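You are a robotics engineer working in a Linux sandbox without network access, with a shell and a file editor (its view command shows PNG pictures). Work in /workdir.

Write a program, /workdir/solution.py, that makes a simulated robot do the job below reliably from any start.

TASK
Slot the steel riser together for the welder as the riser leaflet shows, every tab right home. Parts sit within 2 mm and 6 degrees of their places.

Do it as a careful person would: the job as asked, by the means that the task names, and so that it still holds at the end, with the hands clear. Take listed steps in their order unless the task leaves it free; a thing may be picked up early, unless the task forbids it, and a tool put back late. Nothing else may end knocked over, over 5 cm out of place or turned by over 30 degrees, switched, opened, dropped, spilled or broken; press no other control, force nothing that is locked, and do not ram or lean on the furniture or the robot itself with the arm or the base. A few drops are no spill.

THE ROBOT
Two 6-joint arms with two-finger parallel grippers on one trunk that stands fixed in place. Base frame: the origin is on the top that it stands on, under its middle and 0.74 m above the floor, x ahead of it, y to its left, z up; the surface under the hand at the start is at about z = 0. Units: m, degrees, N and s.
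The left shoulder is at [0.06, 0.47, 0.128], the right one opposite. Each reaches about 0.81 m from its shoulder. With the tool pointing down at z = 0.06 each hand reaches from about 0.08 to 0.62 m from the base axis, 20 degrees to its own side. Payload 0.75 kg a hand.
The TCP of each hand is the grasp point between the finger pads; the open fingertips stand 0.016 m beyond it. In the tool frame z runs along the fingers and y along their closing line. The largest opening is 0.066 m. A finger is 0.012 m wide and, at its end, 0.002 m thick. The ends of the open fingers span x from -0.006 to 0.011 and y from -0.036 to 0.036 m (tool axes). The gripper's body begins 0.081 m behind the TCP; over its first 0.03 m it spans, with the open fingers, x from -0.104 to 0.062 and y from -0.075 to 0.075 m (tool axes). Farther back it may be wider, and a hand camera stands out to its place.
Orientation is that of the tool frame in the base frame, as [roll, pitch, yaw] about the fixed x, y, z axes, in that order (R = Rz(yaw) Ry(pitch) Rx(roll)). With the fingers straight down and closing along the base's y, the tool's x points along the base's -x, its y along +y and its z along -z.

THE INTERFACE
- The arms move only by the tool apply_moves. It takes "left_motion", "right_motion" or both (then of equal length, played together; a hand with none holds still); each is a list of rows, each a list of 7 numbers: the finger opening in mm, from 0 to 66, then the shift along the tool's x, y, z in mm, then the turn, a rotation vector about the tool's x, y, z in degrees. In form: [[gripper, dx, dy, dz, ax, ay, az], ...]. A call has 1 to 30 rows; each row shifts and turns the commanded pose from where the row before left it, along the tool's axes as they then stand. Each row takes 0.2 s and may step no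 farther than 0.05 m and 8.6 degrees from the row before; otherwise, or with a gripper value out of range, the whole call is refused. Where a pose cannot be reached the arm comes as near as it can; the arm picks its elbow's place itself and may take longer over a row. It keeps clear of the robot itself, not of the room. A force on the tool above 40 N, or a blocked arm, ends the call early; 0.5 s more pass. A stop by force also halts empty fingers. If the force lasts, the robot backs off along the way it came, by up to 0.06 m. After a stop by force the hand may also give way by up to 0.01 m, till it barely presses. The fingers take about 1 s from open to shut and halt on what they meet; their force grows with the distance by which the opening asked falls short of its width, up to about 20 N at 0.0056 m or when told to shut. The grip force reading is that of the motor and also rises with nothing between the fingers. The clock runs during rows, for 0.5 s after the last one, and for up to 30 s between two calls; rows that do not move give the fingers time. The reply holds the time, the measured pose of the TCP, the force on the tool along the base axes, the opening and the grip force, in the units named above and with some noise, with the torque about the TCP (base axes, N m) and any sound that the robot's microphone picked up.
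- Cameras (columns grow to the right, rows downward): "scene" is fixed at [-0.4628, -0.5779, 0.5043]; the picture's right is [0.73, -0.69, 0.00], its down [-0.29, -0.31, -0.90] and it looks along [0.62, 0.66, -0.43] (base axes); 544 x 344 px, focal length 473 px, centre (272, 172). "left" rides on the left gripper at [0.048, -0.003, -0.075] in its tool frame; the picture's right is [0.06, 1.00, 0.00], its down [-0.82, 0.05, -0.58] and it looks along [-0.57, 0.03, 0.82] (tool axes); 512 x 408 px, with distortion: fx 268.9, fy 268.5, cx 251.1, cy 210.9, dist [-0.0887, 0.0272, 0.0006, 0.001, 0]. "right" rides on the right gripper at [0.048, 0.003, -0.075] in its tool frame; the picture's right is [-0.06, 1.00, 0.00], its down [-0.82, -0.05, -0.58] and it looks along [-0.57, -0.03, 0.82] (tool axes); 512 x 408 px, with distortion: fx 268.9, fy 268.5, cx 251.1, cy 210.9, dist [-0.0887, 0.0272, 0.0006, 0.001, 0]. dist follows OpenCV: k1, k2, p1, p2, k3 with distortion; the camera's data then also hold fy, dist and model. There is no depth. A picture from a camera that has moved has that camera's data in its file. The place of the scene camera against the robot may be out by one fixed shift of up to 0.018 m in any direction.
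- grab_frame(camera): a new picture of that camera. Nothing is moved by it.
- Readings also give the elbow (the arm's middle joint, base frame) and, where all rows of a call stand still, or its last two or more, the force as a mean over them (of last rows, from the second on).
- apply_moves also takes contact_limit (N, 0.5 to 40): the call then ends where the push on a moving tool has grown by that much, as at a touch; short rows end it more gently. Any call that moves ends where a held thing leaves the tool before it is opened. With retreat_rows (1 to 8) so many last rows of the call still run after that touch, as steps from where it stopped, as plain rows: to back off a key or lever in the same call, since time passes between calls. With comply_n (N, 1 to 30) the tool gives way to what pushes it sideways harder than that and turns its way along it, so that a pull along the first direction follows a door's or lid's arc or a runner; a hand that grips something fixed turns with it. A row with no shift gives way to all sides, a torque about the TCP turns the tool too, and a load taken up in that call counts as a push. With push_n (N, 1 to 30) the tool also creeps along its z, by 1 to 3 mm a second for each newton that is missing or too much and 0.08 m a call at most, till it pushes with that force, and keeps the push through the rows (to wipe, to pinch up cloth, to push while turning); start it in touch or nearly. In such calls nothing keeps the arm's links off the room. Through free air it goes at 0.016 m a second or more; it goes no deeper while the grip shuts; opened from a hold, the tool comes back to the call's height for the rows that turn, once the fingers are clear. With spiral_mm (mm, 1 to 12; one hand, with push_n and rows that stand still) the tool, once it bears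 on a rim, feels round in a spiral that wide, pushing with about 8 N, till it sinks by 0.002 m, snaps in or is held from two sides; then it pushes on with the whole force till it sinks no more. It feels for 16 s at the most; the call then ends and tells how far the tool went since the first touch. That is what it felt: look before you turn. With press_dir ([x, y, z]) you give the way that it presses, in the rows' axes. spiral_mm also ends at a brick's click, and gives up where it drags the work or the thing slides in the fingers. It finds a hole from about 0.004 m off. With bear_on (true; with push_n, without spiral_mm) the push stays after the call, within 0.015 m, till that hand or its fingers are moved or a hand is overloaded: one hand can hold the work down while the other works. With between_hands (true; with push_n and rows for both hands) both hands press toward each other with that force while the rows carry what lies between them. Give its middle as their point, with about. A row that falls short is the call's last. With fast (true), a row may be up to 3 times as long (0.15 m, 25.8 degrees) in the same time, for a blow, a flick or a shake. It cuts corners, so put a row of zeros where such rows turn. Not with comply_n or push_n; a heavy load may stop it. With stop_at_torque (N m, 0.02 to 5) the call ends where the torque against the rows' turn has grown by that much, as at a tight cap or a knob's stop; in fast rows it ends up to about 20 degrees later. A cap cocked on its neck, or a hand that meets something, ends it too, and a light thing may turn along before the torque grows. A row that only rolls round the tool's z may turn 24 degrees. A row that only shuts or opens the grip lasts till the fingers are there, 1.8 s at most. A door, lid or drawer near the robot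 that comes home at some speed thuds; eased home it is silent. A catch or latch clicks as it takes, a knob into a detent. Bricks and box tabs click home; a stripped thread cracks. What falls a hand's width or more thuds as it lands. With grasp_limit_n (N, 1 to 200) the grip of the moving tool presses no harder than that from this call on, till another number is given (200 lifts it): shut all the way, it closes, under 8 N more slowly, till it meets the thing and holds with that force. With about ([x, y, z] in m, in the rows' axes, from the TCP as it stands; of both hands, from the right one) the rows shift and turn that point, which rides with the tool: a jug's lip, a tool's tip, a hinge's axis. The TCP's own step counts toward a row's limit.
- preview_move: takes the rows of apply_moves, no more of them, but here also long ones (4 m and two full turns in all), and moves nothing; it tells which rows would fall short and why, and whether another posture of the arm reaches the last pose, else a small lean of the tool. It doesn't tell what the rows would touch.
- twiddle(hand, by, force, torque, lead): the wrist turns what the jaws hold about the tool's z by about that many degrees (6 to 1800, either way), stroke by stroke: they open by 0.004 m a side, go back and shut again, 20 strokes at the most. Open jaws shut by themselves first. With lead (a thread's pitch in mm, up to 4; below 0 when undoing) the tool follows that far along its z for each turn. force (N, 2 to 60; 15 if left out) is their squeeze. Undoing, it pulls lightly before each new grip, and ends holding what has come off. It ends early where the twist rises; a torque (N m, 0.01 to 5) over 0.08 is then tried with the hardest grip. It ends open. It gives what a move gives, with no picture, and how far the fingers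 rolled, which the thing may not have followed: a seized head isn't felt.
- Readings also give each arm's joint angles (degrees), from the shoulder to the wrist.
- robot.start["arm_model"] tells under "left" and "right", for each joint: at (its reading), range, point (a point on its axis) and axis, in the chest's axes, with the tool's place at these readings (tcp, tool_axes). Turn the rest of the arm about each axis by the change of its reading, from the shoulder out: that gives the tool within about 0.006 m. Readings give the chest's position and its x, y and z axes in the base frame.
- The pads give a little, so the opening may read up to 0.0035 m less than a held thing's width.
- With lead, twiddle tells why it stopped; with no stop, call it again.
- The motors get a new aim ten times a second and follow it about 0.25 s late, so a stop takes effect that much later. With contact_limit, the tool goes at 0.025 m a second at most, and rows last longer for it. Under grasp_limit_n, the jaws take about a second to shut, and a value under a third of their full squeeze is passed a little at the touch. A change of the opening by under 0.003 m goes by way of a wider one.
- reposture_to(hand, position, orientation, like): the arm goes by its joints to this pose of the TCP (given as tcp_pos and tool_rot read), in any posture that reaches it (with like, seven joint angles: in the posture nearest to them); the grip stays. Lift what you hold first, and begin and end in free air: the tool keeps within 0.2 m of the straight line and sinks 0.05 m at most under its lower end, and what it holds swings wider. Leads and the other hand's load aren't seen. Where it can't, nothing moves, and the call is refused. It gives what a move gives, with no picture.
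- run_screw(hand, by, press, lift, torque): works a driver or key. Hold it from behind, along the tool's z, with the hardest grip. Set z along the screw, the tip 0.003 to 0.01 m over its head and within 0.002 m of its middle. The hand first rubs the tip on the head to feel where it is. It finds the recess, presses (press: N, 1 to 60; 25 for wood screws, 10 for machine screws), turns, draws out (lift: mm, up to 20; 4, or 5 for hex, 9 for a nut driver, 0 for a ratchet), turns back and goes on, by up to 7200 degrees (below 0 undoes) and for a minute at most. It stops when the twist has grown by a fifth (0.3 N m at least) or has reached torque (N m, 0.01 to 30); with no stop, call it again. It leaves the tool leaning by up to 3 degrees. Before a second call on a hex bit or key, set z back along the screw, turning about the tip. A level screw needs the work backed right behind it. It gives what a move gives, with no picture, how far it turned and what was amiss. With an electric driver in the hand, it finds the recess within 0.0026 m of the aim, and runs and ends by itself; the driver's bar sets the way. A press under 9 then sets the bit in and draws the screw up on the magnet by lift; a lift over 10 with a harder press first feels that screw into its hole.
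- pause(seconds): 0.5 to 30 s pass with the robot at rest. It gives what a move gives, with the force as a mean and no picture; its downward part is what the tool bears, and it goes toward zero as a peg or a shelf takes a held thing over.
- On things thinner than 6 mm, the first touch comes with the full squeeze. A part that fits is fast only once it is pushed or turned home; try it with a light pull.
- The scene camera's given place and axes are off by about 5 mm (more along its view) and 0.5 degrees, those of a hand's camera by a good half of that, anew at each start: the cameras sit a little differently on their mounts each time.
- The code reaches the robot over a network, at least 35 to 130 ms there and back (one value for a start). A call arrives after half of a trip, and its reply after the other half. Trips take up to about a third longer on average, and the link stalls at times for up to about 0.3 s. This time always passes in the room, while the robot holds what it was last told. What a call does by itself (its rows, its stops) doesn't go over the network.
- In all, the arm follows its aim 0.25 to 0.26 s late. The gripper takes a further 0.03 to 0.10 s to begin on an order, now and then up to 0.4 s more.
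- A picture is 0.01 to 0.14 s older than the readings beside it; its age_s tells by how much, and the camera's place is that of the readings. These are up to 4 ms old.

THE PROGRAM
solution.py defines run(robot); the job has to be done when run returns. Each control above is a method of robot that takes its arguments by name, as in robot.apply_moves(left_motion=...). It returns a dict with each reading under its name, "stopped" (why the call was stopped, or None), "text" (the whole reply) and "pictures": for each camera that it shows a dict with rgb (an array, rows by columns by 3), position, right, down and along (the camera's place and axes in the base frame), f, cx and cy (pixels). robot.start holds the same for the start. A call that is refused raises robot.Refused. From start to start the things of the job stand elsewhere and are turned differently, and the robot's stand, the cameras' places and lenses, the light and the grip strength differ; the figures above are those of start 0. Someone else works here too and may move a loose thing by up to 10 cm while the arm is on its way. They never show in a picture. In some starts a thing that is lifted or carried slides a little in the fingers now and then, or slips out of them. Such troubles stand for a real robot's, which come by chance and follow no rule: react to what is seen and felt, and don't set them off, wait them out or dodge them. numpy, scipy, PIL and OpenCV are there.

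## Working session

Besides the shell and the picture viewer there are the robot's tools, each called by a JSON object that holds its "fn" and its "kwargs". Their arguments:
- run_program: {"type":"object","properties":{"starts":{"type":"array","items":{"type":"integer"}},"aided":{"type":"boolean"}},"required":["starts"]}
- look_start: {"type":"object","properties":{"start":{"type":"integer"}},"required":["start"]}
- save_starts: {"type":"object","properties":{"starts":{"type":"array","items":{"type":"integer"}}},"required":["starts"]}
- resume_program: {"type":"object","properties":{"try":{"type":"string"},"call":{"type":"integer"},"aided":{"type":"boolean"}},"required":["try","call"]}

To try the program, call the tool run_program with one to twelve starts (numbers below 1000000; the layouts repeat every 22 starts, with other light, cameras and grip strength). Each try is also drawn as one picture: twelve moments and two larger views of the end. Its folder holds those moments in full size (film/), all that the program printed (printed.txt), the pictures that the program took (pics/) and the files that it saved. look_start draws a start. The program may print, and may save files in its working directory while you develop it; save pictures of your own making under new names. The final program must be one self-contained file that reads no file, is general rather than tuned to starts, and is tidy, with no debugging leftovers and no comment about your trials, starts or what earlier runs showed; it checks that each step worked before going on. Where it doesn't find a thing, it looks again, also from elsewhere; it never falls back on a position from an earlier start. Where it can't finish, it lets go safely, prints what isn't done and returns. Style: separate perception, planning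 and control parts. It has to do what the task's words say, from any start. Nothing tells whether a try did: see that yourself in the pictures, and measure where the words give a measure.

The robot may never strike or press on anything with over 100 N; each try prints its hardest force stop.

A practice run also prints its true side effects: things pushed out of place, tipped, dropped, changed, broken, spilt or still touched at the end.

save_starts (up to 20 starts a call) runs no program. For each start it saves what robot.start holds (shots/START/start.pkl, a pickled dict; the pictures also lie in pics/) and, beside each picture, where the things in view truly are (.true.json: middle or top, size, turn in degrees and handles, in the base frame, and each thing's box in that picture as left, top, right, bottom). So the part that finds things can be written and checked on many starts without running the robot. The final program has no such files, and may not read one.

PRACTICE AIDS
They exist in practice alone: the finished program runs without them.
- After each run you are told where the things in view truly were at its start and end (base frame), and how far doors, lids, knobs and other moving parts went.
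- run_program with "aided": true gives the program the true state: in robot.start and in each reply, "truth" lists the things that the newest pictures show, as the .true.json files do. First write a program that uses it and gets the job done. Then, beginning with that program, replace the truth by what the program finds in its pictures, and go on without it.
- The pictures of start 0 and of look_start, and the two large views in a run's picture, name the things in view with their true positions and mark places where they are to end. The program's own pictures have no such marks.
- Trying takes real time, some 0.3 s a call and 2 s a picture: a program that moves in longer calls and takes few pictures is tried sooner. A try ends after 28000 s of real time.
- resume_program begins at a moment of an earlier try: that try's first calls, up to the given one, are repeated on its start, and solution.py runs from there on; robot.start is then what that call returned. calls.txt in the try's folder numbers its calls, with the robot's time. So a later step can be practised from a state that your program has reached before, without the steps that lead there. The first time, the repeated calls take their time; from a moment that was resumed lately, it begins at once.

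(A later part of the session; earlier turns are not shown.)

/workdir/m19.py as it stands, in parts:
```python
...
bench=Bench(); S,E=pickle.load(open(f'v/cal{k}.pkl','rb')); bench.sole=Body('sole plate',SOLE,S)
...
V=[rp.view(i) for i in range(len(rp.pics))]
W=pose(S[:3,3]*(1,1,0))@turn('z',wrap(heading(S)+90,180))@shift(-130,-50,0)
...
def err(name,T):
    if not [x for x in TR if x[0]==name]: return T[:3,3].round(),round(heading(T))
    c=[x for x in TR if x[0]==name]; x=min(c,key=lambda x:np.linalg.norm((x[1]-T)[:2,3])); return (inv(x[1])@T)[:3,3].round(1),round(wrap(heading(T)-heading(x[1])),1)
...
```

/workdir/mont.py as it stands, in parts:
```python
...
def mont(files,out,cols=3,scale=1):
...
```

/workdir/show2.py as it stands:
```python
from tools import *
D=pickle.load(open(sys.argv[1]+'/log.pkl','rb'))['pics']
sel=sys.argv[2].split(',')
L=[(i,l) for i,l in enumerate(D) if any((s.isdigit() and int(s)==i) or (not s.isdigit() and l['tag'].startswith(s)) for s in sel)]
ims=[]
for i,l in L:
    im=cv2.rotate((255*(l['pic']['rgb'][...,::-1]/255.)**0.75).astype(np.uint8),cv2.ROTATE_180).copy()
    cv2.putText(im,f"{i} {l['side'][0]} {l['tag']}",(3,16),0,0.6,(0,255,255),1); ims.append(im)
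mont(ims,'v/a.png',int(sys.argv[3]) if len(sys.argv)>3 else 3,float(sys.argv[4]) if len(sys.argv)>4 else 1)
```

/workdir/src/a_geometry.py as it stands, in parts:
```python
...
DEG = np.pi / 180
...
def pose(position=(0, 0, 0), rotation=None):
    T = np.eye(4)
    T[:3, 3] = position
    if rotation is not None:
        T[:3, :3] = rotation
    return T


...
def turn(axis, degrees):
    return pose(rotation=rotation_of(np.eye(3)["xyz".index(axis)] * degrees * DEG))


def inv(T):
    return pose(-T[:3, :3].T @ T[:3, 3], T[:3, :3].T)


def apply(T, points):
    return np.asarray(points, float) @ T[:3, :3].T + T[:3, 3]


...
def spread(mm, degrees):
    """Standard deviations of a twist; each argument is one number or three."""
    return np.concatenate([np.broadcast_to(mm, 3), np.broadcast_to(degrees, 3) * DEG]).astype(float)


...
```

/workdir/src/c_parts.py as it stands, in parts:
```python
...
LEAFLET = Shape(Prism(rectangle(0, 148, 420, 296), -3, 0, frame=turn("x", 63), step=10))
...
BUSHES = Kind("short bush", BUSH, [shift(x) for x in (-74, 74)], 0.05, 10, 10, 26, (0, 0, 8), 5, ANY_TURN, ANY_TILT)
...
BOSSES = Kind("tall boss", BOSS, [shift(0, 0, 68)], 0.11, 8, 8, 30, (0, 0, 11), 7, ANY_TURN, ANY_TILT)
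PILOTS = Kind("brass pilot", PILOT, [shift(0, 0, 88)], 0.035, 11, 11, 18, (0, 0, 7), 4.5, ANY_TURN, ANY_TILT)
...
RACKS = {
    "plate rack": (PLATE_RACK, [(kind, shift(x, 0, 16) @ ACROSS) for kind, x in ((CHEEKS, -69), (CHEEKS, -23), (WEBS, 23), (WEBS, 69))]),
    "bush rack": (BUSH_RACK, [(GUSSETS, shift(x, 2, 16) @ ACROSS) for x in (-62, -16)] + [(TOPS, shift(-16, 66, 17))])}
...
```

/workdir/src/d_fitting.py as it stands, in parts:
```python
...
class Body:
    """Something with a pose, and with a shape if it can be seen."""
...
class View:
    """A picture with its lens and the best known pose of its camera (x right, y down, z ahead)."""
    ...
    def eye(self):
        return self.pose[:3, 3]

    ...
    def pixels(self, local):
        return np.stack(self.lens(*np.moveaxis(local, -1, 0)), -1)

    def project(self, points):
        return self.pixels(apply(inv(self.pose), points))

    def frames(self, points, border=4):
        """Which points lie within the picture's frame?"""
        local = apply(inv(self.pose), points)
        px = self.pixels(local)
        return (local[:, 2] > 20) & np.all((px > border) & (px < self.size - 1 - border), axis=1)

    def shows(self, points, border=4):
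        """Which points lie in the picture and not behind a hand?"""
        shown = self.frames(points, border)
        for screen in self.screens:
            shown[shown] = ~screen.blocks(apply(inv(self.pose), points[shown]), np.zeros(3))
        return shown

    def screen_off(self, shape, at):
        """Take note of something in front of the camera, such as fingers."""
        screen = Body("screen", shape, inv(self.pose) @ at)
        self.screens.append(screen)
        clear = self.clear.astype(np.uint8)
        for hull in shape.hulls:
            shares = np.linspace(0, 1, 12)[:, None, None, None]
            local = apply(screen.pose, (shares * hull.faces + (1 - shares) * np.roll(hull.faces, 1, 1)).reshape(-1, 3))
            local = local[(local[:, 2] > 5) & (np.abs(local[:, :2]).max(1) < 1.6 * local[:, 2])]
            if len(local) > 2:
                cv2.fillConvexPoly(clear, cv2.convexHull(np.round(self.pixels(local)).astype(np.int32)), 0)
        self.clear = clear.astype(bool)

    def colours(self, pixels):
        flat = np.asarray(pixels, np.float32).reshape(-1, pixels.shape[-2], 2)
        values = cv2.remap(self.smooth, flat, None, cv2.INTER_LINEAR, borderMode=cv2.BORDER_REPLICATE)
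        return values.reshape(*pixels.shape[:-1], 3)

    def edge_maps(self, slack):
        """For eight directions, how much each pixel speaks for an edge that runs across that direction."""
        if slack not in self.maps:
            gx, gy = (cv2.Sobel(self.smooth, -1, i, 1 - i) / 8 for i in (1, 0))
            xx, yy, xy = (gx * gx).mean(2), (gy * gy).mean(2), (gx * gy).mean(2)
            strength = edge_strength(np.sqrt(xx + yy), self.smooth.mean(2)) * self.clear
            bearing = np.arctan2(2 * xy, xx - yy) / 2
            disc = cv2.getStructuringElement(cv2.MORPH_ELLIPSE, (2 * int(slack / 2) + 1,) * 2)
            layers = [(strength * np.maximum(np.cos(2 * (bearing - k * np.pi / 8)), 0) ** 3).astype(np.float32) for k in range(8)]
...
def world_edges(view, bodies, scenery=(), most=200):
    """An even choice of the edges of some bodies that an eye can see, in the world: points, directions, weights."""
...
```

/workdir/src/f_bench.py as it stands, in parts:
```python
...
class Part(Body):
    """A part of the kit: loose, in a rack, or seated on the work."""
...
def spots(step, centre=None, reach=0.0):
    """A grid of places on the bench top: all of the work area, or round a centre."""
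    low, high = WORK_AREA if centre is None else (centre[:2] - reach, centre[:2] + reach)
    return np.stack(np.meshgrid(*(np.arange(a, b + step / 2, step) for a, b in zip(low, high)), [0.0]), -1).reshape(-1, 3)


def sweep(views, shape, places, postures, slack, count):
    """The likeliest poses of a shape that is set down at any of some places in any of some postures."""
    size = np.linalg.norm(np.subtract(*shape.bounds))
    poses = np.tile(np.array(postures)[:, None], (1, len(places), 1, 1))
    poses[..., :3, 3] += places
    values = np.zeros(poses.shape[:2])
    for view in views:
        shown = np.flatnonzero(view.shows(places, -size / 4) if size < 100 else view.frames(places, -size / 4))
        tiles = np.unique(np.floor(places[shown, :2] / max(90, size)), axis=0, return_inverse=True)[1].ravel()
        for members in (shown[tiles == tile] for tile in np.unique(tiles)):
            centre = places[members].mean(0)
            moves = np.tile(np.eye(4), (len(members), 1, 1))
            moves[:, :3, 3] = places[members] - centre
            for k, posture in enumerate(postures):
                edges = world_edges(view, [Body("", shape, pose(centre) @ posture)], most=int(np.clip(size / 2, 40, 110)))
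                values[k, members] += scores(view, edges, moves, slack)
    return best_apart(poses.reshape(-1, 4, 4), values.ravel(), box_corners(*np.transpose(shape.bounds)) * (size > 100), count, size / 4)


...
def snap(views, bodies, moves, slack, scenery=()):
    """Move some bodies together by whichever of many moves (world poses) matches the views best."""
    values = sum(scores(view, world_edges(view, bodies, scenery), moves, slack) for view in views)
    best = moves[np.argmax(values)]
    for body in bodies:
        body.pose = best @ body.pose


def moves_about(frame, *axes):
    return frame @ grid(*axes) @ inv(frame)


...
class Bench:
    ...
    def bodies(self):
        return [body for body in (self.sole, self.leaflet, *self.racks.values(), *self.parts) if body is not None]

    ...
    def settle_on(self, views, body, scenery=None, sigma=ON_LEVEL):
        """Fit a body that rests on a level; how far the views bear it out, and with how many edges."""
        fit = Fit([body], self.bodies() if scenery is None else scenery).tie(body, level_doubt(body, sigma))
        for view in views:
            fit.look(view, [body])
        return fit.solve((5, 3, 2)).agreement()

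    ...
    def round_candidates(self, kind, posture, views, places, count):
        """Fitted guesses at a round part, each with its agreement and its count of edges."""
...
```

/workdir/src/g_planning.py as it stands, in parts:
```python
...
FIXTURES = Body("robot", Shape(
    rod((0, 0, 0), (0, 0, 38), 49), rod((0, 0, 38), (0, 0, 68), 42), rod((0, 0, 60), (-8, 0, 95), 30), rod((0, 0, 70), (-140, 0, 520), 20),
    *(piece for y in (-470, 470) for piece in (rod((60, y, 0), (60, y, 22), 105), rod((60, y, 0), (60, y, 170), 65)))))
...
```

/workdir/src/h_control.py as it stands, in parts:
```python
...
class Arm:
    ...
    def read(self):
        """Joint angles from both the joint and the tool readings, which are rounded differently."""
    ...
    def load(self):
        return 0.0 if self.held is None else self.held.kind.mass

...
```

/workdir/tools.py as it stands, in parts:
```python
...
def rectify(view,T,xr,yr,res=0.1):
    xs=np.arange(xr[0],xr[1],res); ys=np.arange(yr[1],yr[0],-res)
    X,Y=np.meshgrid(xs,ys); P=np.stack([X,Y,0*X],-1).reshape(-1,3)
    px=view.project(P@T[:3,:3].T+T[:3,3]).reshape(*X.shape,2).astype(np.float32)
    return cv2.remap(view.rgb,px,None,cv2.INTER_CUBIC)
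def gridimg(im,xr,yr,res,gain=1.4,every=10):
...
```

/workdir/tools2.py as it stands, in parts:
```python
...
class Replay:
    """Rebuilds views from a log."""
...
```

View /workdir/start0/pics/000_scene.png

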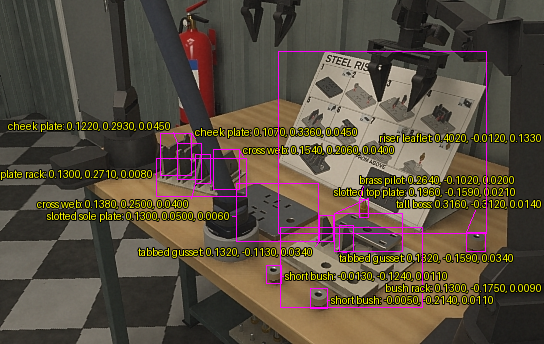

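```bash
cd /workdir && cat > m20.py <<'E'
from m19 import *
racks,leaf=pickle.load(open(f'v/racks{k}.pkl','rb'))
for n,T in racks.items():
    bench.racks[n]=Body(n,RACKS[n][0],T); bench.parts+=[Part(kd,T@p,n) for kd,p in RACKS[n][1]]
TR=[(t['name'],W@pose(np.array(t['centre'])*(1000,1000,0))@turn('z',t['yaw']),t) for t in rp.start['truth']+[t for l in rp.pics for t in (l['truth'] or [])]]+TR
sv=[V[i] for i in (0,5,6,7,8,13,14,15,16)]
if __name__=='__main__':
    t=time.time()
    c=sweep(sv,LEAFLET,spots(12),[turn('z',y) for y in range(-150,-25,5)],7,3)
    for at in c:
        b=Body('leaflet',LEAFLET,at); snap(sv,[b],moves_about(at,(12,3),(9,3),0,0,0,(6,1.5)),3,bench.bodies())
        r=bench.settle_on(sv,b); print(k,'leaf',np.round(r,2),err('riser leaflet',b.pose),round(time.time()-t,1))
        if bench.leaflet is None: bench.leaflet=b
    for kind in (BUSHES,BOSSES,PILOTS):
      for post in ('standing',)+(('lying',) if (k,kind.name) in ((7,'tall boss'),(11,'tall boss'),(20,'brass pilot'),(1,'short bush')) else ()):
        t=time.time(); f=bench.round_candidates(kind,post,sv,spots(3),5)
        s=''
        for sh,n,p in f:
            c=apply(p.pose,(0,0,kind.grip[2])); x=min(TR,key=lambda x:np.linalg.norm(x[1][:2,3]-c[:2])); d=np.linalg.norm(x[1][:2,3]-c[:2])
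            s+=f" | {sh:.2f}/{n:.0f} ({c[0]:.0f},{c[1]:.0f}) {x[0][-6:] if d<25 else '-'} {d:.1f}"
        print(k,kind.name[-5:],post[:2],round(time.time()-t,1),s)
E
(for k in 1 3 4 5 7 9; do python3 m20.py $k; done > v/r1.txt 2>&1 &  for k in 11 13 15 17 18 20; do [ -f v/racks$k.pkl ] || python3 m19.py $k >/dev/null; python3 m20.py $k; done > v/r2.txt 2>&1; wait); cat v/r1.txt v/r2.txt
```

```text
1 leaf [  0.79 182.18] (array([290.,  95.,  -0.]), -89) 4.5
1 leaf [  0.24 153.98] (array([ 72., -62.,   0.]), -89) 4.7
1 leaf [  0.32 124.89] (array([-70.,  39.,  -0.]), -90) 4.9
1  bush st 4.0  | 0.39/409 (-19,-172) l boss 2.9 | 0.44/399 (179,-105) - 47.8 | 0.39/465 (261,121)  pilot 5.1 | 0.31/636 (101,50) - 33.0 | 0.67/226 (177,-372) t bush 1.8
1  bush ly 20.5  | 0.41/540 (84,-116) - 47.4 | 0.31/478 (95,-113) - 36.1 | 0.45/368 (83,-97) - 49.1 | 0.34/526 (84,-128) - 51.8 | 0.40/524 (84,-108) - 46.8
1  boss st 3.0  | 0.72/451 (-16,-174) l boss 0.8 | 0.50/296 (130,-107) gusset 0.6 | 0.50/245 (175,-372) t bush 3.1 | 0.43/388 (128,-155) gusset 1.2 | 0.23/539 (70,-114) - 61.8
1 pilot st 3.7  | 0.62/411 (256,121)  pilot 0.8 | 0.45/373 (-16,-174) l boss 0.9 | 0.59/266 (192,-156)  plate 0.4 | 0.43/398 (174,-110) - 43.0 | 0.41/338 (136,-158) gusset 8.7
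3 leaf [  0.81 182.85] (array([  0.6, -94.8,   2.9]), np.float64(-0.3)) 4.4
3 leaf [  0.26 169.1 ] (array([ 114.8, -332.7,    0.1]), np.float64(-2.1)) 4.5
3 leaf [ 0.3  50.69] (array([-150.2,  -92.8,    0.3]), np.float64(3.5)) 4.6
3  bush st 3.8  | 0.75/281 (233,76) t bush 0.7 | 0.71/318 (175,-252) t bush 0.6 | 0.42/438 (165,-113) - 47.8 | 0.44/330 (248,-33) l boss 7.3 | 0.41/265 (117,-118) gusset 2.8
3  boss st 3.6  | 0.75/294 (247,-27) l boss 0.7 | 0.68/298 (232,76) t bush 0.7 | 0.45/339 (117,-120) gusset 0.7 | 0.37/334 (175,-249) t bush 2.6 | 0.26/635 (100,50) - 33.0
3 pilot st 3.1  | 0.72/319 (262,-70)  pilot 0.8 | 0.61/314 (184,-162)  plate 0.9 | 0.53/246 (229,79) t bush 3.8 | 0.39/386 (161,-118) - 43.7 | 0.48/277 (173,-248) t bush 4.4
4 leaf [  0.85 172.97] (array([  0.2, -95. ,   3.3]), np.float64(-0.3)) 6.3
4 leaf [  0.22 175.34] (array([  82.5, -318.2,    0.4]), np.float64(0.8)) 6.5
4 leaf [  0.38 139.72] (array([  50.7, -457.6,    0.1]), np.float64(2.1)) 6.6
4  bush st 4.8  | 0.82/314 (-5,-296) t bush 1.1 | 0.80/247 (20,216) t bush 0.3 | 0.41/427 (244,-191) l boss 4.1 | 0.47/264 (137,190) - 35.0 | 0.47/391 (149,-111) - 47.5
4  boss st 4.1  | 0.80/463 (239,-190) l boss 0.9 | 0.67/327 (-4,-297) t bush 0.6 | 0.70/269 (21,217) t bush 1.0 | 0.40/325 (136,192) - 35.1 | 0.47/299 (101,-113) gusset 1.4
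4 pilot st 3.1  | 0.61/331 (165,-161)  plate 0.7 | 0.52/285 (-1,-294) t bush 3.0 | 0.54/224 (22,218) t bush 2.3 | 0.78/183 (237,23)  pilot 0.7 | 0.43/180 (129,192) - 42.2
5 leaf [  0.86 149.66] (array([ -0.8, -93.2,   0.8]), np.float64(0.5)) 6.3
5 leaf [  0.25 193.75] (array([ 161.4, -308.3,    0.2]), np.float64(6.4)) 6.5
5 leaf [  0.4 133.6] (array([ 119.2, -459.8,    0.1]), np.float64(4.4)) 6.6
5  bush st 4.2  | 0.78/442 (-2,-174) t bush 0.1 | 0.75/391 (190,-378) t bush 0.7 | 0.40/411 (176,-325) l boss 3.5 | 0.43/447 (178,-208) - 48.8 | 0.35/565 (99,48) - 33.2
5  boss st 4.3  | 0.73/443 (173,-323) l boss 0.6 | 0.74/476 (-2,-174) t bush 0.7 | 0.63/418 (189,-377) t bush 1.0 | 0.41/376 (131,-160) gusset 1.1 | 0.42/386 (132,-116) gusset 2.2
5 pilot st 4.3  | 0.64/336 (191,-256)  pilot 0.5 | 0.50/390 (1,-174) t bush 3.6 | 0.61/293 (196,-161)  plate 0.4 | 0.50/347 (186,-377) t bush 3.6 | 0.48/211 (176,-207) - 49.9
7 leaf [  0.86 179.78] (array([  0.2, -94.6,   3.3]), np.float64(0.1)) 4.8
7 leaf [  0.38 137.77] (array([ 192.7, -425.8,    0. ]), np.float64(2.7)) 5.0
7 leaf [  0.31 172.25] (array([ 151.3, -283.3,    0.2]), np.float64(4.4)) 5.2
7  bush st 4.1  | 0.74/444 (-15,-169) t bush 0.8 | 0.76/247 (-13,-298) t bush 1.2 | 0.48/308 (115,205) - 40.0 | 0.38/383 (172,-302) l boss 7.6 | 0.34/579 (100,49) - 32.8
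7  boss st 2.8  | 0.69/478 (-15,-169) t bush 0.6 | 0.66/242 (-12,-300) t bush 1.2 | 0.39/383 (168,-294) l boss 4.4 | 0.45/390 (134,-111) gusset 0.6 | 0.43/295 (-9,-290) t bush 8.8
7  boss ly 24.8  | 0.68/358 (172,-300) l boss 5.7 | 0.40/508 (110,-145) - 28.2 | 0.45/468 (110,-109) - 25.2 | 0.40/586 (84,-124) - 52.5 | 0.38/526 (83,-179) - 50.1
7 pilot st 4.2  | 0.54/396 (-14,-170) t bush 1.6 | 0.51/202 (111,205) - 43.7 | 0.63/262 (198,-158)  plate 1.3 | 0.58/208 (-12,-300) t bush 1.3 | 0.50/301 (142,-117) gusset 8.9
9 leaf [  0.76 153.07] (array([  0.6, -95.1,   3.1]), np.float64(-0.0)) 5.9
9 leaf [  0.23 172.12] (array([ 189.7, -309.1,   -0. ]), np.float64(12.9)) 6.2
9 leaf [  0.45 127.85] (array([ 250.3, -440.1,    0.2]), np.float64(11.8)) 6.3
9  bush st 5.0  | 0.76/520 (133,-197) t bush 0.4 | 0.69/283 (299,-269) t bush 0.4 | 0.44/440 (70,-64) l boss 4.9 | 0.36/495 (179,-210) - 47.9 | 0.41/353 (181,-114) - 48.0
9  boss st 3.1  | 0.73/456 (70,-69) l boss 0.4 | 0.64/500 (133,-197) t bush 1.0 | 0.61/295 (298,-269) t bush 0.6 | 0.46/321 (133,-118) gusset 0.9 | 0.41/320 (183,197) - 36.2
9 pilot st 3.5  | 0.42/428 (130,-194) t bush 4.4 | 0.54/293 (196,-165)  plate 1.0 | 0.78/179 (65,-322)  pilot 0.8 | 0.49/193 (127,-117) gusset 6.2 | 0.43/212 (107,183) - 42.0
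11 leaf [  0.8  171.17] (array([ -1.1, -92.7,   0.5]), np.float64(0.3)) 4.2
11 leaf [  0.23 176.03] (array([  27.8, -331. ,    0.2]), np.float64(2.2)) 4.4
11 leaf [  0.42 100.42] (array([  63.8, -480. ,    0. ]), np.float64(-1.1)) 4.5
11  bush st 3.6  | 0.78/388 (-9,-154) t bush 0.3 | 0.81/358 (160,-324) t bush 0.4 | 0.40/476 (182,-205) - 49.7 | 0.34/579 (98,51) - 32.6 | 0.43/393 (182,-108) - 48.8
11  boss st 2.8  | 0.70/446 (-9,-154) t bush 0.6 | 0.53/385 (161,-325) t bush 1.4 | 0.53/337 (134,-112) gusset 0.1 | 0.45/345 (134,-157) gusset 1.0 | 0.35/511 (133,-166) h rack 7.8
11  boss ly 20.9  | 0.41/506 (110,-110) gusset 24.2 | 0.41/319 (135,-145) gusset 12.9 | 0.48/506 (133,-165) gusset 7.1 | 0.37/485 (109,-155) - 25.4 | 0.54/382 (134,-115) gusset 3.1
11 pilot st 3.4  | 0.62/301 (198,-158)  plate 0.3 | 0.51/369 (-7,-155) t bush 2.9 | 0.51/299 (157,-325) t bush 4.1 | 0.49/277 (140,-158) gusset 6.2 | 0.77/146 (281,-249)  pilot 1.4
13 leaf [  0.81 150.01] (array([ -1.2, -93.5,   1.3]), np.float64(-0.1)) 4.7
13 leaf [  0.26 243.99] (array([ -55.1, -376.8,    0.6]), np.float64(-9.5)) 4.8
13 leaf [  0.32 154.07] (array([ 133.6, -404. ,   -0.5]), np.float64(-5.5)) 4.9
13  bush st 3.8  | 0.81/361 (233,-325) t bush 0.6 | 0.78/246 (178,-389) t bush 0.7 | 0.35/501 (95,50) - 32.4 | 0.40/402 (179,-206) - 49.5 | 0.51/209 (59,180) - 40.0
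13  boss st 3.3  | 0.66/386 (233,-325) t bush 0.4 | 0.79/174 (57,-313) l boss 0.5 | 0.46/369 (131,-159) gusset 0.7 | 0.40/271 (176,-389) t bush 2.2 | 0.46/318 (131,-113) gusset 0.3
13 pilot st 3.5  | 0.61/279 (195,-159)  plate 0.6 | 0.71/245 (243,7)  pilot 0.2 | 0.51/253 (124,-116) gusset 7.8 | 0.46/304 (239,-327) t bush 6.2 | 0.51/248 (137,-160) gusset 6.0
15 leaf [  0.84 174.25] (array([ -0.2, -94.9,   2.5]), np.float64(-0.3)) 5.8
15 leaf [  0.26 189.59] (array([ 126.8, -300.2,    0. ]), np.float64(5.5)) 6.1
15 leaf [  0.36 113.33] (array([ 180.1, -464. ,   -0. ]), np.float64(3.7)) 6.2
15  bush st 3.7  | 0.69/429 (-0,-127) t bush 0.3 | 0.67/273 (-14,219) t bush 0.8 | 0.35/398 (185,-334) l boss 4.9 | 0.41/397 (186,-112) - 47.6 | 0.32/523 (103,46) - 33.1
15  boss st 3.9  | 0.71/408 (182,-338) l boss 0.6 | 0.64/457 (0,-127) t bush 0.3 | 0.61/310 (-14,219) t bush 1.2 | 0.43/362 (137,-115) gusset 0.9 | 0.41/376 (137,-162) gusset 1.1
15 pilot st 3.0  | 0.47/391 (4,-127) t bush 4.3 | 0.73/245 (229,-15)  pilot 0.4 | 0.60/257 (202,-162)  plate 0.8 | 0.38/358 (182,-114) - 44.2 | 0.47/266 (-14,214) t bush 5.9
17 leaf [  0.82 185.09] (array([ -0.6, -93.7,   1.9]), np.float64(0.4)) 6.2
17 leaf [  0.23 161.91] (array([ 165.7, -285.5,    0.2]), np.float64(2.7)) 6.5
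17 leaf [  0.3 163.2] (array([ 333.9, -317.2,   -1.1]), np.float64(6.9)) 6.7
17  bush st 4.3  | 0.71/465 (177,-233) t bush 0.3 | 0.74/373 (204,-332) t bush 0.8 | 0.50/266 (-2,-306) l boss 4.4 | 0.49/247 (112,212) - 39.5 | 0.37/440 (174,-182) - 50.2
17  boss st 3.7  | 0.76/282 (2,-306) l boss 0.6 | 0.48/490 (176,-233) t bush 1.2 | 0.58/407 (204,-332) t bush 1.3 | 0.48/264 (128,-90) gusset 1.1 | 0.43/336 (127,-135) gusset 0.6
17 pilot st 4.0  | 0.45/388 (174,-234) t bush 3.7 | 0.59/296 (191,-136)  plate 1.0 | 0.48/211 (171,-182) - 50.6 | 0.40/133 (109,214) - 42.6 | 0.47/329 (201,-333) t bush 3.5
18 leaf [  0.77 135.71] (array([ -2. , -93. ,   0.3]), np.float64(0.2)) 4.7
18 leaf [  0.36 145.44] (array([  43.2, -476.7,   -0.1]), np.float64(6.9)) 4.8
18 leaf [  0.2  192.51] (array([  73.8, -313.4,    0. ]), np.float64(12.8)) 4.9
18  bush st 3.4  | 0.80/217 (61,-341) t bush 0.8 | 0.71/199 (249,68) t bush 1.0 | 0.31/615 (99,49) - 32.5 | 0.41/373 (260,-143)  pilot 4.9 | 0.32/375 (181,-353) l boss 3.3
18  boss st 3.1  | 0.62/391 (178,-351) l boss 0.1 | 0.54/243 (62,-343) t bush 1.4 | 0.54/211 (247,64) t bush 4.3 | 0.39/382 (132,-160) gusset 1.6 | 0.44/244 (65,-337) t bush 5.2
18 pilot st 3.1  | 0.63/335 (256,-140)  pilot 0.2 | 0.58/282 (197,-160)  plate 0.8 | 0.44/192 (59,-344) t bush 4.0 | 0.39/235 (140,-160) gusset 6.1 | 0.47/188 (105,218) ss web 17.8
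20 leaf [  0.77 147.71] (array([  0.6, -94.4,   2.6]), np.float64(0.4)) 5.1
20 leaf [  0.28 167.96] (array([ 132.4, -306.9,   -0.1]), np.float64(13.6)) 5.2
20 leaf [ 0.19 92.09] (array([ 381. , -230.5,   -0.1]), np.float64(19.5)) 5.3
20  bush st 3.3  | 0.78/457 (-5,-214) t bush 0.8 | 0.73/287 (-15,-298) t bush 0.8 | 0.32/657 (94,47) - 32.6 | 0.40/408 (178,-111) - 48.0 | 0.31/636 (91,21) - 46.0
20  boss st 3.1  | 0.70/496 (-5,-215) t bush 0.7 | 0.66/304 (-14,-299) t bush 0.8 | 0.70/301 (193,-372) l boss 0.4 | 0.42/372 (129,-159) gusset 0.7 | 0.48/291 (129,-113) gusset 0.5
20 pilot st 3.7  | 0.51/405 (-2,-212) t bush 3.2 | 0.52/260 (-13,-298) t bush 1.3 | 0.59/258 (194,-159)  plate 0.7 | 0.53/107 (92,268) - 47.2 | 0.47/125 (106,228) - 42.5
20 pilot ly 22.4  | 0.42/420 (-2,-204) t bush 10.6 | 0.59/426 (-2,-133)  pilot 1.1 | 0.44/239 (129,-159) gusset 0.7 | 0.48/196 (92,262) - 50.1 | 0.37/386 (130,-167) gusset 8.0
```

```bash
cd /workdir && cat > m21.py <<'E'
from tools2 import *
for k in (1,3,4,5,7,9,11,13,15,17,18,20):
    rp=Replay(f'runs/012_start{k}'); seen={}
    for t in rp.start['truth']+[t for l in rp.pics for t in (l['truth'] or [])]:
        if t['name'] in('short bush','tall boss','brass pilot'): seen[(t['name'][-5:],tuple(int(round(c*1000)) for c in t['centre']))]=t['tilt']
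    print(k,sorted(seen.items()))
E
python3 m21.py; python3 show2.py runs/012_start11 13,14,15,16 2 1
```

```text
1 [((' boss', (-23, -172, 14)), 0), ((' bush', (168, -375, 11)), 0), ((' bush', (352, -298, 11)), 0), (('pilot', (253, 117, 20)), 0)]
3 [((' boss', (243, -27, 14)), 0), ((' bush', (169, -252, 16)), 0), ((' bush', (230, 76, 11)), 0), (('pilot', (258, -71, 20)), 0)]
4 [((' boss', (241, -186, 14)), 0), ((' bush', (-1, -294, 11)), 0), ((' bush', (18, 219, 11)), 0), (('pilot', (236, 28, 20)), 0)]
5 [((' boss', (175, -321, 14)), 0), ((' bush', (-2, -174, 11)), 0), ((' bush', (193, -375, 11)), 0), (('pilot', (192, -253, 25)), 0)]
7 [((' boss', (169, -296, 15)), 90), ((' bush', (-18, -170, 11)), 0), ((' bush', (-15, -300, 11)), 0), (('pilot', (75, -342, 20)), 0)]
9 [((' boss', (68, -65, 14)), 0), ((' bush', (133, -192, 16)), 0), ((' bush', (299, -263, 11)), 0), (('pilot', (66, -319, 20)), 0)]
11 [((' boss', (109, -291, 15)), 90), ((' bush', (-11, -154, 11)), 0), ((' bush', (158, -325, 11)), 0), (('pilot', (279, -249, 20)), 0)]
13 [((' boss', (57, -313, 14)), 0), ((' bush', (178, -389, 11)), 0), ((' bush', (233, -325, 11)), 0), (('pilot', (245, 7, 20)), 0)]
15 [((' boss', (175, -335, 14)), 0), ((' bush', (-19, 223, 11)), 0), ((' bush', (-6, -124, 11)), 0), (('pilot', (223, -13, 20)), 0)]
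17 [((' boss', (4, -304, 14)), 0), ((' bush', (179, -230, 16)), 0), ((' bush', (207, -329, 11)), 0), (('pilot', (359, -246, 20)), 0)]
18 [((' boss', (176, -351, 14)), 0), ((' bush', (60, -341, 11)), 0), ((' bush', (246, 69, 11)), 0), (('pilot', (254, -140, 20)), 0)]
20 [((' boss', (193, -372, 14)), 0), ((' bush', (-13, -297, 11)), 0), ((' bush', (-3, -213, 11)), 0), (('pilot', (-1, -132, 9)), 90)]
```

View /workdir/v/a.png

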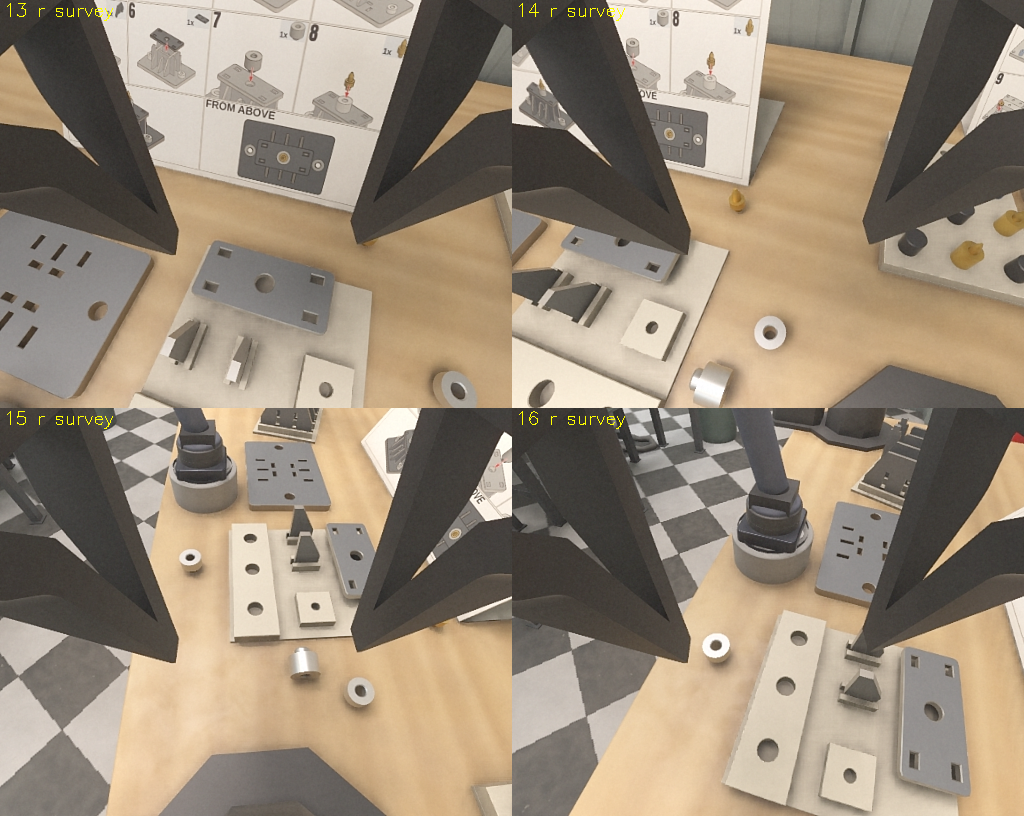

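```bash
cd /workdir && python3 - <<'E'
import re
p='src/d_fitting.py'; s=open(p).read()
s=s.replace('''        self.screens.append(screen)
        clear = self.clear.astype(np.uint8)
        for hull in shape.hulls:
            shares = np.linspace(0, 1, 12)[:, None, None, None]
            local = apply(screen.pose, (shares * hull.faces + (1 - shares) * np.roll(hull.faces, 1, 1)).reshape(-1, 3))
            local = local[(local[:, 2] > 5) & (np.abs(local[:, :2]).max(1) < 1.6 * local[:, 2])]
            if len(local) > 2:
                cv2.fillConvexPoly(clear, cv2.convexHull(np.round(self.pixels(local)).astype(np.int32)), 0)
        self.clear = clear.astype(bool)
''','''        self.screens.append(screen)
        self.blank(shape, at)

    def blank(self, shape, at):
        """Leave a shape's whole area out of searches."""
        clear, shares = self.clear.astype(np.uint8), np.linspace(0, 1, 12)[:, None, None, None]
        for hull in shape.hulls:
            local = apply(inv(self.pose) @ at, (shares * hull.faces + (1 - shares) * np.roll(hull.faces, 1, 1)).reshape(-1, 3))
            local = local[(local[:, 2] > 5) & (np.abs(local[:, :2]).max(1) < 1.6 * local[:, 2])]
            if len(local) > 2:
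                cv2.fillConvexPoly(clear, cv2.convexHull(np.round(self.pixels(local)).astype(np.int32)), 0)
        self.clear, self.maps = clear.astype(bool), {}

    def discount(self, bodies, scenery):
        """Leave the edges of known bodies out of searches."""
        clear = self.clear.astype(np.uint8)
        for body in bodies:
            points, along, _ = world_edges(self, [body], scenery, 5000)
            shown = self.frames(points, -10)
            ends = np.stack([self.project(points[shown] + reach * along[shown]) for reach in (-3, 3)], 1)
            cv2.polylines(clear, np.round(ends).astype(np.int32), False, 0, 4)
        self.clear, self.maps = clear.astype(bool), {}
''')
open(p,'w').write(s)
p='src/f_bench.py'; s=open(p).read()
s=s.replace('''    values = np.zeros(poses.shape[:2])
    for view in views:
        shown = np.flatnonzero(view.shows(places, -size / 4) if size < 100 else view.frames(places, -size / 4))
''','''    values, cover = np.zeros(poses.shape[:2]), np.full(len(places), 0.5)
    for view in views:
        shown = np.flatnonzero(view.shows(places, -size / 4) if size < 100 else view.frames(places, -size / 4))
        cover[shown] += size < 100
''').replace("poses.reshape(-1, 4, 4), values.ravel(),","poses.reshape(-1, 4, 4), (values / np.sqrt(cover)).ravel(),")
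open(p,'w').write(s)
E
cat > m20.py <<'E'
from m19 import *
racks,leaf=pickle.load(open(f'v/racks{k}.pkl','rb'))
for n,T in racks.items():
    bench.racks[n]=Body(n,RACKS[n][0],T); bench.parts+=[Part(kd,T@p,n) for kd,p in RACKS[n][1]]
TR=[(t['name'],W@pose(np.array(t['centre'])*(1000,1000,0))@turn('z',t['yaw']),t) for t in rp.start['truth']+[t for l in rp.pics for t in (l['truth'] or [])]]+TR
sv=[V[i] for i in (0,5,6,7,8,13,14,15,16)]
if __name__=='__main__':
    t=time.time()
    at=sweep(sv,LEAFLET,spots(12),[turn('z',y) for y in range(-150,-25,5)],7,1)[0]
    b=Body('leaflet',LEAFLET,at); snap(sv,[b],moves_about(at,(12,3),(9,3),0,0,0,(6,1.5)),3,bench.bodies())
    r=bench.settle_on(sv,b); bench.leaflet=b
    for part in bench.parts: bench.settle_on(sv,part,sigma=spread(1,1.5))
    for v in sv:
        v.discount(bench.bodies(),bench.bodies()); v.blank(LEAFLET,b.pose); v.blank(FIXTURES.shape,np.eye(4))
    if k==11: mont([(v.rgb[::-1,::-1,::-1]*(0.4+0.6*v.clear[::-1,::-1,None])).astype(np.uint8) for v in sv[5:]],'v/a.png',2,0.8)
    for kind in (BUSHES,BOSSES,PILOTS):
      for post in ('standing',)+(('lying',) if (k,kind.name) in ((7,'tall boss'),(11,'tall boss'),(20,'brass pilot'),(1,'short bush')) else ()):
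        t=time.time(); f=bench.round_candidates(kind,post,sv,spots(3 if post=='standing' else 4),5)
        s=''
        for sh,n,p in f:
            c=apply(p.pose,(0,0,kind.grip[2])); x=min(TR,key=lambda x:np.linalg.norm(x[1][:2,3]-c[:2])); d=np.linalg.norm(x[1][:2,3]-c[:2])
            s+=f" | {sh:.2f}/{n:.0f} "+(f"{x[0][-5:]} {d:.0f}" if d<15 else f"({c[0]:.0f},{c[1]:.0f})")
        print(k,kind.name[-5:],post[:2],round(time.time()-t),s)
E
(for k in 1 3 4 5 7 9; do python3 m20.py $k; done > v/r1.txt 2>&1 &  for k in 11 13 15 17 18 20; do python3 m20.py $k; done > v/r2.txt 2>&1; wait); cat v/r1.txt v/r2.txt
```

```text
1  bush st 4  | 0.39/409  boss 3 | 0.40/466 pilot 5 | 0.67/226  bush 2 | 0.74/129  bush 1 | 0.63/50 utton 9
1  bush ly 16  | 0.38/451 pilot 2 | 0.35/399  boss 3 | 0.34/444 pilot 7 | 0.51/117  bush 9 | 0.36/433  boss 5
1  boss st 2  | 0.72/451  boss 1 | 0.50/245  bush 3 | 0.55/141  bush 7 | 0.29/500 pilot 0 | 0.43/156 (-81,367)
1 pilot st 3  | 0.62/411 pilot 1 | 0.45/373  boss 1 | 0.56/188  bush 4 | 0.47/119  bush 5 | 0.52/53 utton 4
3  bush st 4  | 0.75/281  bush 1 | 0.71/318  bush 1 | 0.42/272  boss 6 | 0.44/330  boss 7 | 0.47/356 pilot 5
3  boss st 3  | 0.75/294  boss 1 | 0.68/298  bush 1 | 0.36/334  bush 3 | 0.36/240 (-78,351) | 0.37/221 (-79,364)
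3 pilot st 3  | 0.72/319 pilot 1 | 0.53/246  bush 4 | 0.46/282  bush 5 | 0.43/251  boss 1 | 0.45/306  boss 11
4  bush st 3  | 0.82/314  bush 1 | 0.80/247  bush 0 | 0.41/427  boss 4 | 0.55/198 pilot 5 | 0.47/280  bush 8
4  boss st 3  | 0.80/463  boss 1 | 0.68/328  bush 0 | 0.70/269  bush 1 | 0.47/303  bush 8 | 0.37/217 pilot 7
4 pilot st 3  | 0.78/183 pilot 1 | 0.54/224  bush 2 | 0.52/285  bush 3 | 0.46/372  boss 1 | 0.39/372  boss 9
5  bush st 4  | 0.78/442  bush 0 | 0.75/391  bush 1 | 0.40/411  boss 3 | 0.41/412  boss 9 | 0.36/246 (-81,-370)
5  boss st 3  | 0.73/443  boss 1 | 0.74/476  bush 1 | 0.63/418  bush 1 | 0.37/195 (-74,361) | 0.35/273 (-82,-367)
5 pilot st 3  | 0.50/390  bush 4 | 0.64/336 pilot 0 | 0.50/347  bush 4 | 0.39/364  boss 1 | 0.38/363  boss 11
7  bush st 4  | 0.74/444  bush 1 | 0.77/230  bush 1 | 0.38/383  boss 8 | 0.45/314  boss 8 | 0.49/276  bush 9
7  boss st 3  | 0.69/478  bush 1 | 0.66/242  bush 1 | 0.39/383  boss 4 | 0.43/295  bush 9 | 0.39/250 (-76,356)
7  boss ly 19  | 0.68/358  boss 6 | 0.43/394  boss 8 | 0.42/368  boss 6 | 0.59/405  boss 4 | 0.48/456  bush 2
7 pilot st 3  | 0.54/396  bush 2 | 0.58/208  bush 1 | 0.38/326  boss 6 | 0.45/269  boss 5 | 0.68/146 pilot 1
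9  bush st 3  | 0.77/519  bush 0 | 0.69/283  bush 0 | 0.55/197 pilot 4 | 0.35/245 (-49,-402) | 0.44/439  boss 5
9  boss st 3  | 0.64/500  bush 1 | 0.61/295  bush 1 | 0.73/455  boss 0 | 0.47/219 pilot 5 | 0.39/112 (-59,-442)
9 pilot st 3  | 0.42/426  bush 4 | 0.78/179 pilot 1 | 0.48/267  bush 3 | 0.41/373  boss 10 | 0.66/179 pilot 4
11  bush st 4  | 0.78/388  bush 0 | 0.81/358  bush 0 | 0.41/253  boss 2 | 0.43/183 pilot 3 | 0.34/197 (-85,353)
11  boss st 3  | 0.70/446  bush 1 | 0.53/385  bush 1 | 0.38/267  boss 4 | 0.38/208 (-83,351) | 0.38/264  boss 4
11  boss ly 17  | 0.45/429  bush 4 | 0.71/287  boss 5 | 0.48/447  bush 1 | 0.44/384  bush 4 | 0.44/228  boss 7
11 pilot st 3  | 0.77/146 pilot 1 | 0.51/369  bush 3 | 0.51/299  bush 4 | 0.38/225  boss 6 | 0.34/213  boss 6
13  bush st 4  | 0.81/361  bush 1 | 0.78/246  bush 1 | 0.54/240 pilot 5 | 0.48/156  boss 2 | 0.32/258 (-79,346)
13  boss st 3  | 0.66/386  bush 0 | 0.40/271  bush 2 | 0.79/174  boss 1 | 0.35/269 pilot 1 | 0.33/255 (-82,354)
13 pilot st 3  | 0.71/245 pilot 0 | 0.46/304  bush 6 | 0.52/203  bush 3 | 0.44/137  boss 2 | 0.63/249 pilot 1
15  bush st 4  | 0.69/429  bush 0 | 0.67/273  bush 1 | 0.35/398  boss 5 | 0.51/268 pilot 4 | 0.36/378  boss 10
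15  boss st 3  | 0.71/408  boss 1 | 0.64/456  bush 0 | 0.61/310  bush 1 | 0.34/298 pilot 7 | 0.30/250 (-74,359)
15 pilot st 3  | 0.73/245 pilot 0 | 0.47/391  bush 4 | 0.47/266  bush 6 | 0.37/344  boss 1 | 0.73/246 pilot 0
17  bush st 4  | 0.74/373  bush 1 | 0.71/465  bush 0 | 0.50/266  boss 4 | 0.48/460  bush 3 | 0.46/209  boss 8
17  boss st 3  | 0.76/282  boss 1 | 0.58/407  bush 1 | 0.47/489  bush 1 | 0.30/240 (-79,344) | 0.36/319  boss 10
17 pilot st 3  | 0.47/329  bush 4 | 0.42/395  bush 4 | 0.42/227  boss 0 | 0.67/124 pilot 0 | 0.35/378  bush 8
18  bush st 4  | 0.71/199  bush 1 | 0.80/217  bush 1 | 0.41/373 pilot 5 | 0.32/375  boss 3 | 0.56/256  bush 5
18  boss st 3  | 0.62/391  boss 0 | 0.54/211  bush 4 | 0.53/242  bush 2 | 0.42/246  bush 7 | 0.41/261  bush 4
18 pilot st 3  | 0.63/335 pilot 0 | 0.48/218  bush 4 | 0.44/191  bush 4 | 0.32/333  boss 0 | 0.49/181  bush 6
20  bush st 3  | 0.78/457  bush 1 | 0.73/287  bush 1 | 0.33/289  boss 5 | 0.46/463  bush 8 | 0.44/304  bush 7
20  boss st 3  | 0.70/496  bush 1 | 0.66/304  bush 1 | 0.70/301  boss 0 | 0.30/483 (7,-158) | 0.36/496  bush 8
20 pilot st 3  | 0.51/405  bush 3 | 0.52/260  bush 1 | 0.37/243  boss 1 | 0.52/51 utton 5 | 0.41/390 (13,-138)
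20 pilot ly 20  | 0.42/420  bush 11 | 0.59/426 pilot 1 | 0.40/413  bush 8 | 0.41/282  bush 1 | 0.43/443  bush 7
```

```bash
cd /workdir && cat > m22.py <<'E'
from tools2 import *
ims=[]
for k in (1,3,4,5,7,9,11,13,15,17,18,20):
    rp=Replay(f'runs/012_start{k}'); S,E=pickle.load(open(f'v/cal{k}.pkl','rb'))
    s=f'{k}'
    for a,e,idx in zip(rp.link.arms,E,(range(0,8),range(8,17))):
        vs=[View(rp.pics[i]['pic']) for i in idx if i<len(rp.pics) and rp.pics[i]['side']==a.side]
        v=vs[0]; v.rgb=np.max([x.rgb for x in vs],0); v.pose=a.model.mount
        row=[]
        for sg in (1,-1):
            T=np.eye(4); T[:3,:3]=np.array([[1,0,0],[0,0,1],[0,-1,0]]).T@np.eye(3); T=pose((0,sg*33.05,0),np.array([[1,0,0],[0,0,-1],[0,1,0]]))
            im=rectify(v,T,(-25,25),(-25,30),0.15); row.append(gridimg(im,(-25,25),(-25,30),0.15,1.6,5))
        if k in (1,4,11): ims+=row
        s+=f"  {a.side[0]} seat {e[15:18].round(1)} {(e[18:]/DEG).round(2)} sag {(e[7:10]/DEG).round(2)}"
    print(s)
mont(ims,'v/a.png',4,0.9)
E
python3 m22.py
```

```text
1  l seat [2.6 0.  0.1] [-0.07  0.21  0.1 ] sag [-0.04  0.02  0.32]  r seat [ 2.   0.3 -7.3] [0.13 0.27 0.16] sag [-0.    0.01  0.09]
3  l seat [-3.6  2.1  2.2] [-0.38  0.05  0.13] sag [-0.05  0.01 -0.26]  r seat [3.8 6.2 6.1] [ 0.12 -0.01 -0.08] sag [-0.01  0.01  0.06]
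4  l seat [ 2.2 -0.9  5.8] [-0.16  0.04 -0.03] sag [-0.03 -0.   -0.18]  r seat [0.4 5.1 3.8] [-0.33  0.15  0.13] sag [-0.01  0.08  0.34]
5  l seat [-1.3  0.3  5.6] [-0.44 -0.19 -0.14] sag [-0.02  0.09 -0.06]  r seat [ 3.4 -3.1  1.7] [-0.46 -0.27 -0.22] sag [ 0.02 -0.03  0.19]
7  l seat [2.3 0.9 1. ] [-0.11 -0.06 -0.05] sag [-0.03  0.   -0.04]  r seat [0.5 0.8 1.2] [0.07 0.09 0.03] sag [-0.01 -0.02  0.02]
9  l seat [-0.7  3.1 -4.7] [ 0.2  -0.11 -0.06] sag [-0.02 -0.05 -0.17]  r seat [-0.6 -0.6 -2.5] [ 0.07 -0.2  -0.16] sag [-0.03  0.03 -0.07]
11  l seat [-0.5 -1.4 -4.3] [-0.06  0.34  0.23] sag [-0.04  0.02 -0.1 ]  r seat [ 2.3 -1.6  0.2] [-0.13 -0.06 -0.06] sag [-0.02  0.01  0.17]
13  l seat [ 1.6  1.4 -0.7] [ 0.05 -0.02 -0.02] sag [-0.02 -0.06 -0.32]  r seat [0.2 2.6 0.6] [-0.46 -0.06 -0.05] sag [-0.02 -0.02 -0.11]
15  l seat [ 1.7 -1.3 -2.7] [-0.17  0.11  0.02] sag [ 0.   -0.02  0.46]  r seat [-0.6 -0.4 -0.3] [-0.23 -0.18 -0.12] sag [ 0.   -0.05 -0.23]
17  l seat [ 1.4 -1.1  4. ] [0.1  0.08 0.07] sag [-0.04 -0.06  0.5 ]  r seat [-2.3  0.4  7.1] [0.1  0.04 0.06] sag [ 0.   -0.01  0.04]
18  l seat [-0.5 -0.7  4.3] [0.   0.08 0.01] sag [-0.    0.03  0.35]  r seat [ 2.  -0.4  6. ] [ 0.09 -0.13 -0.11] sag [0.   0.04 0.54]
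20  l seat [-2.2  2.5  9.5] [-0.01  0.08  0.1 ] sag [-0.03 -0.03 -0.52]  r seat [ 1.4  1.1 -4.1] [-0.14  0.19  0.07] sag [-0.01  0.01  0.02]
```

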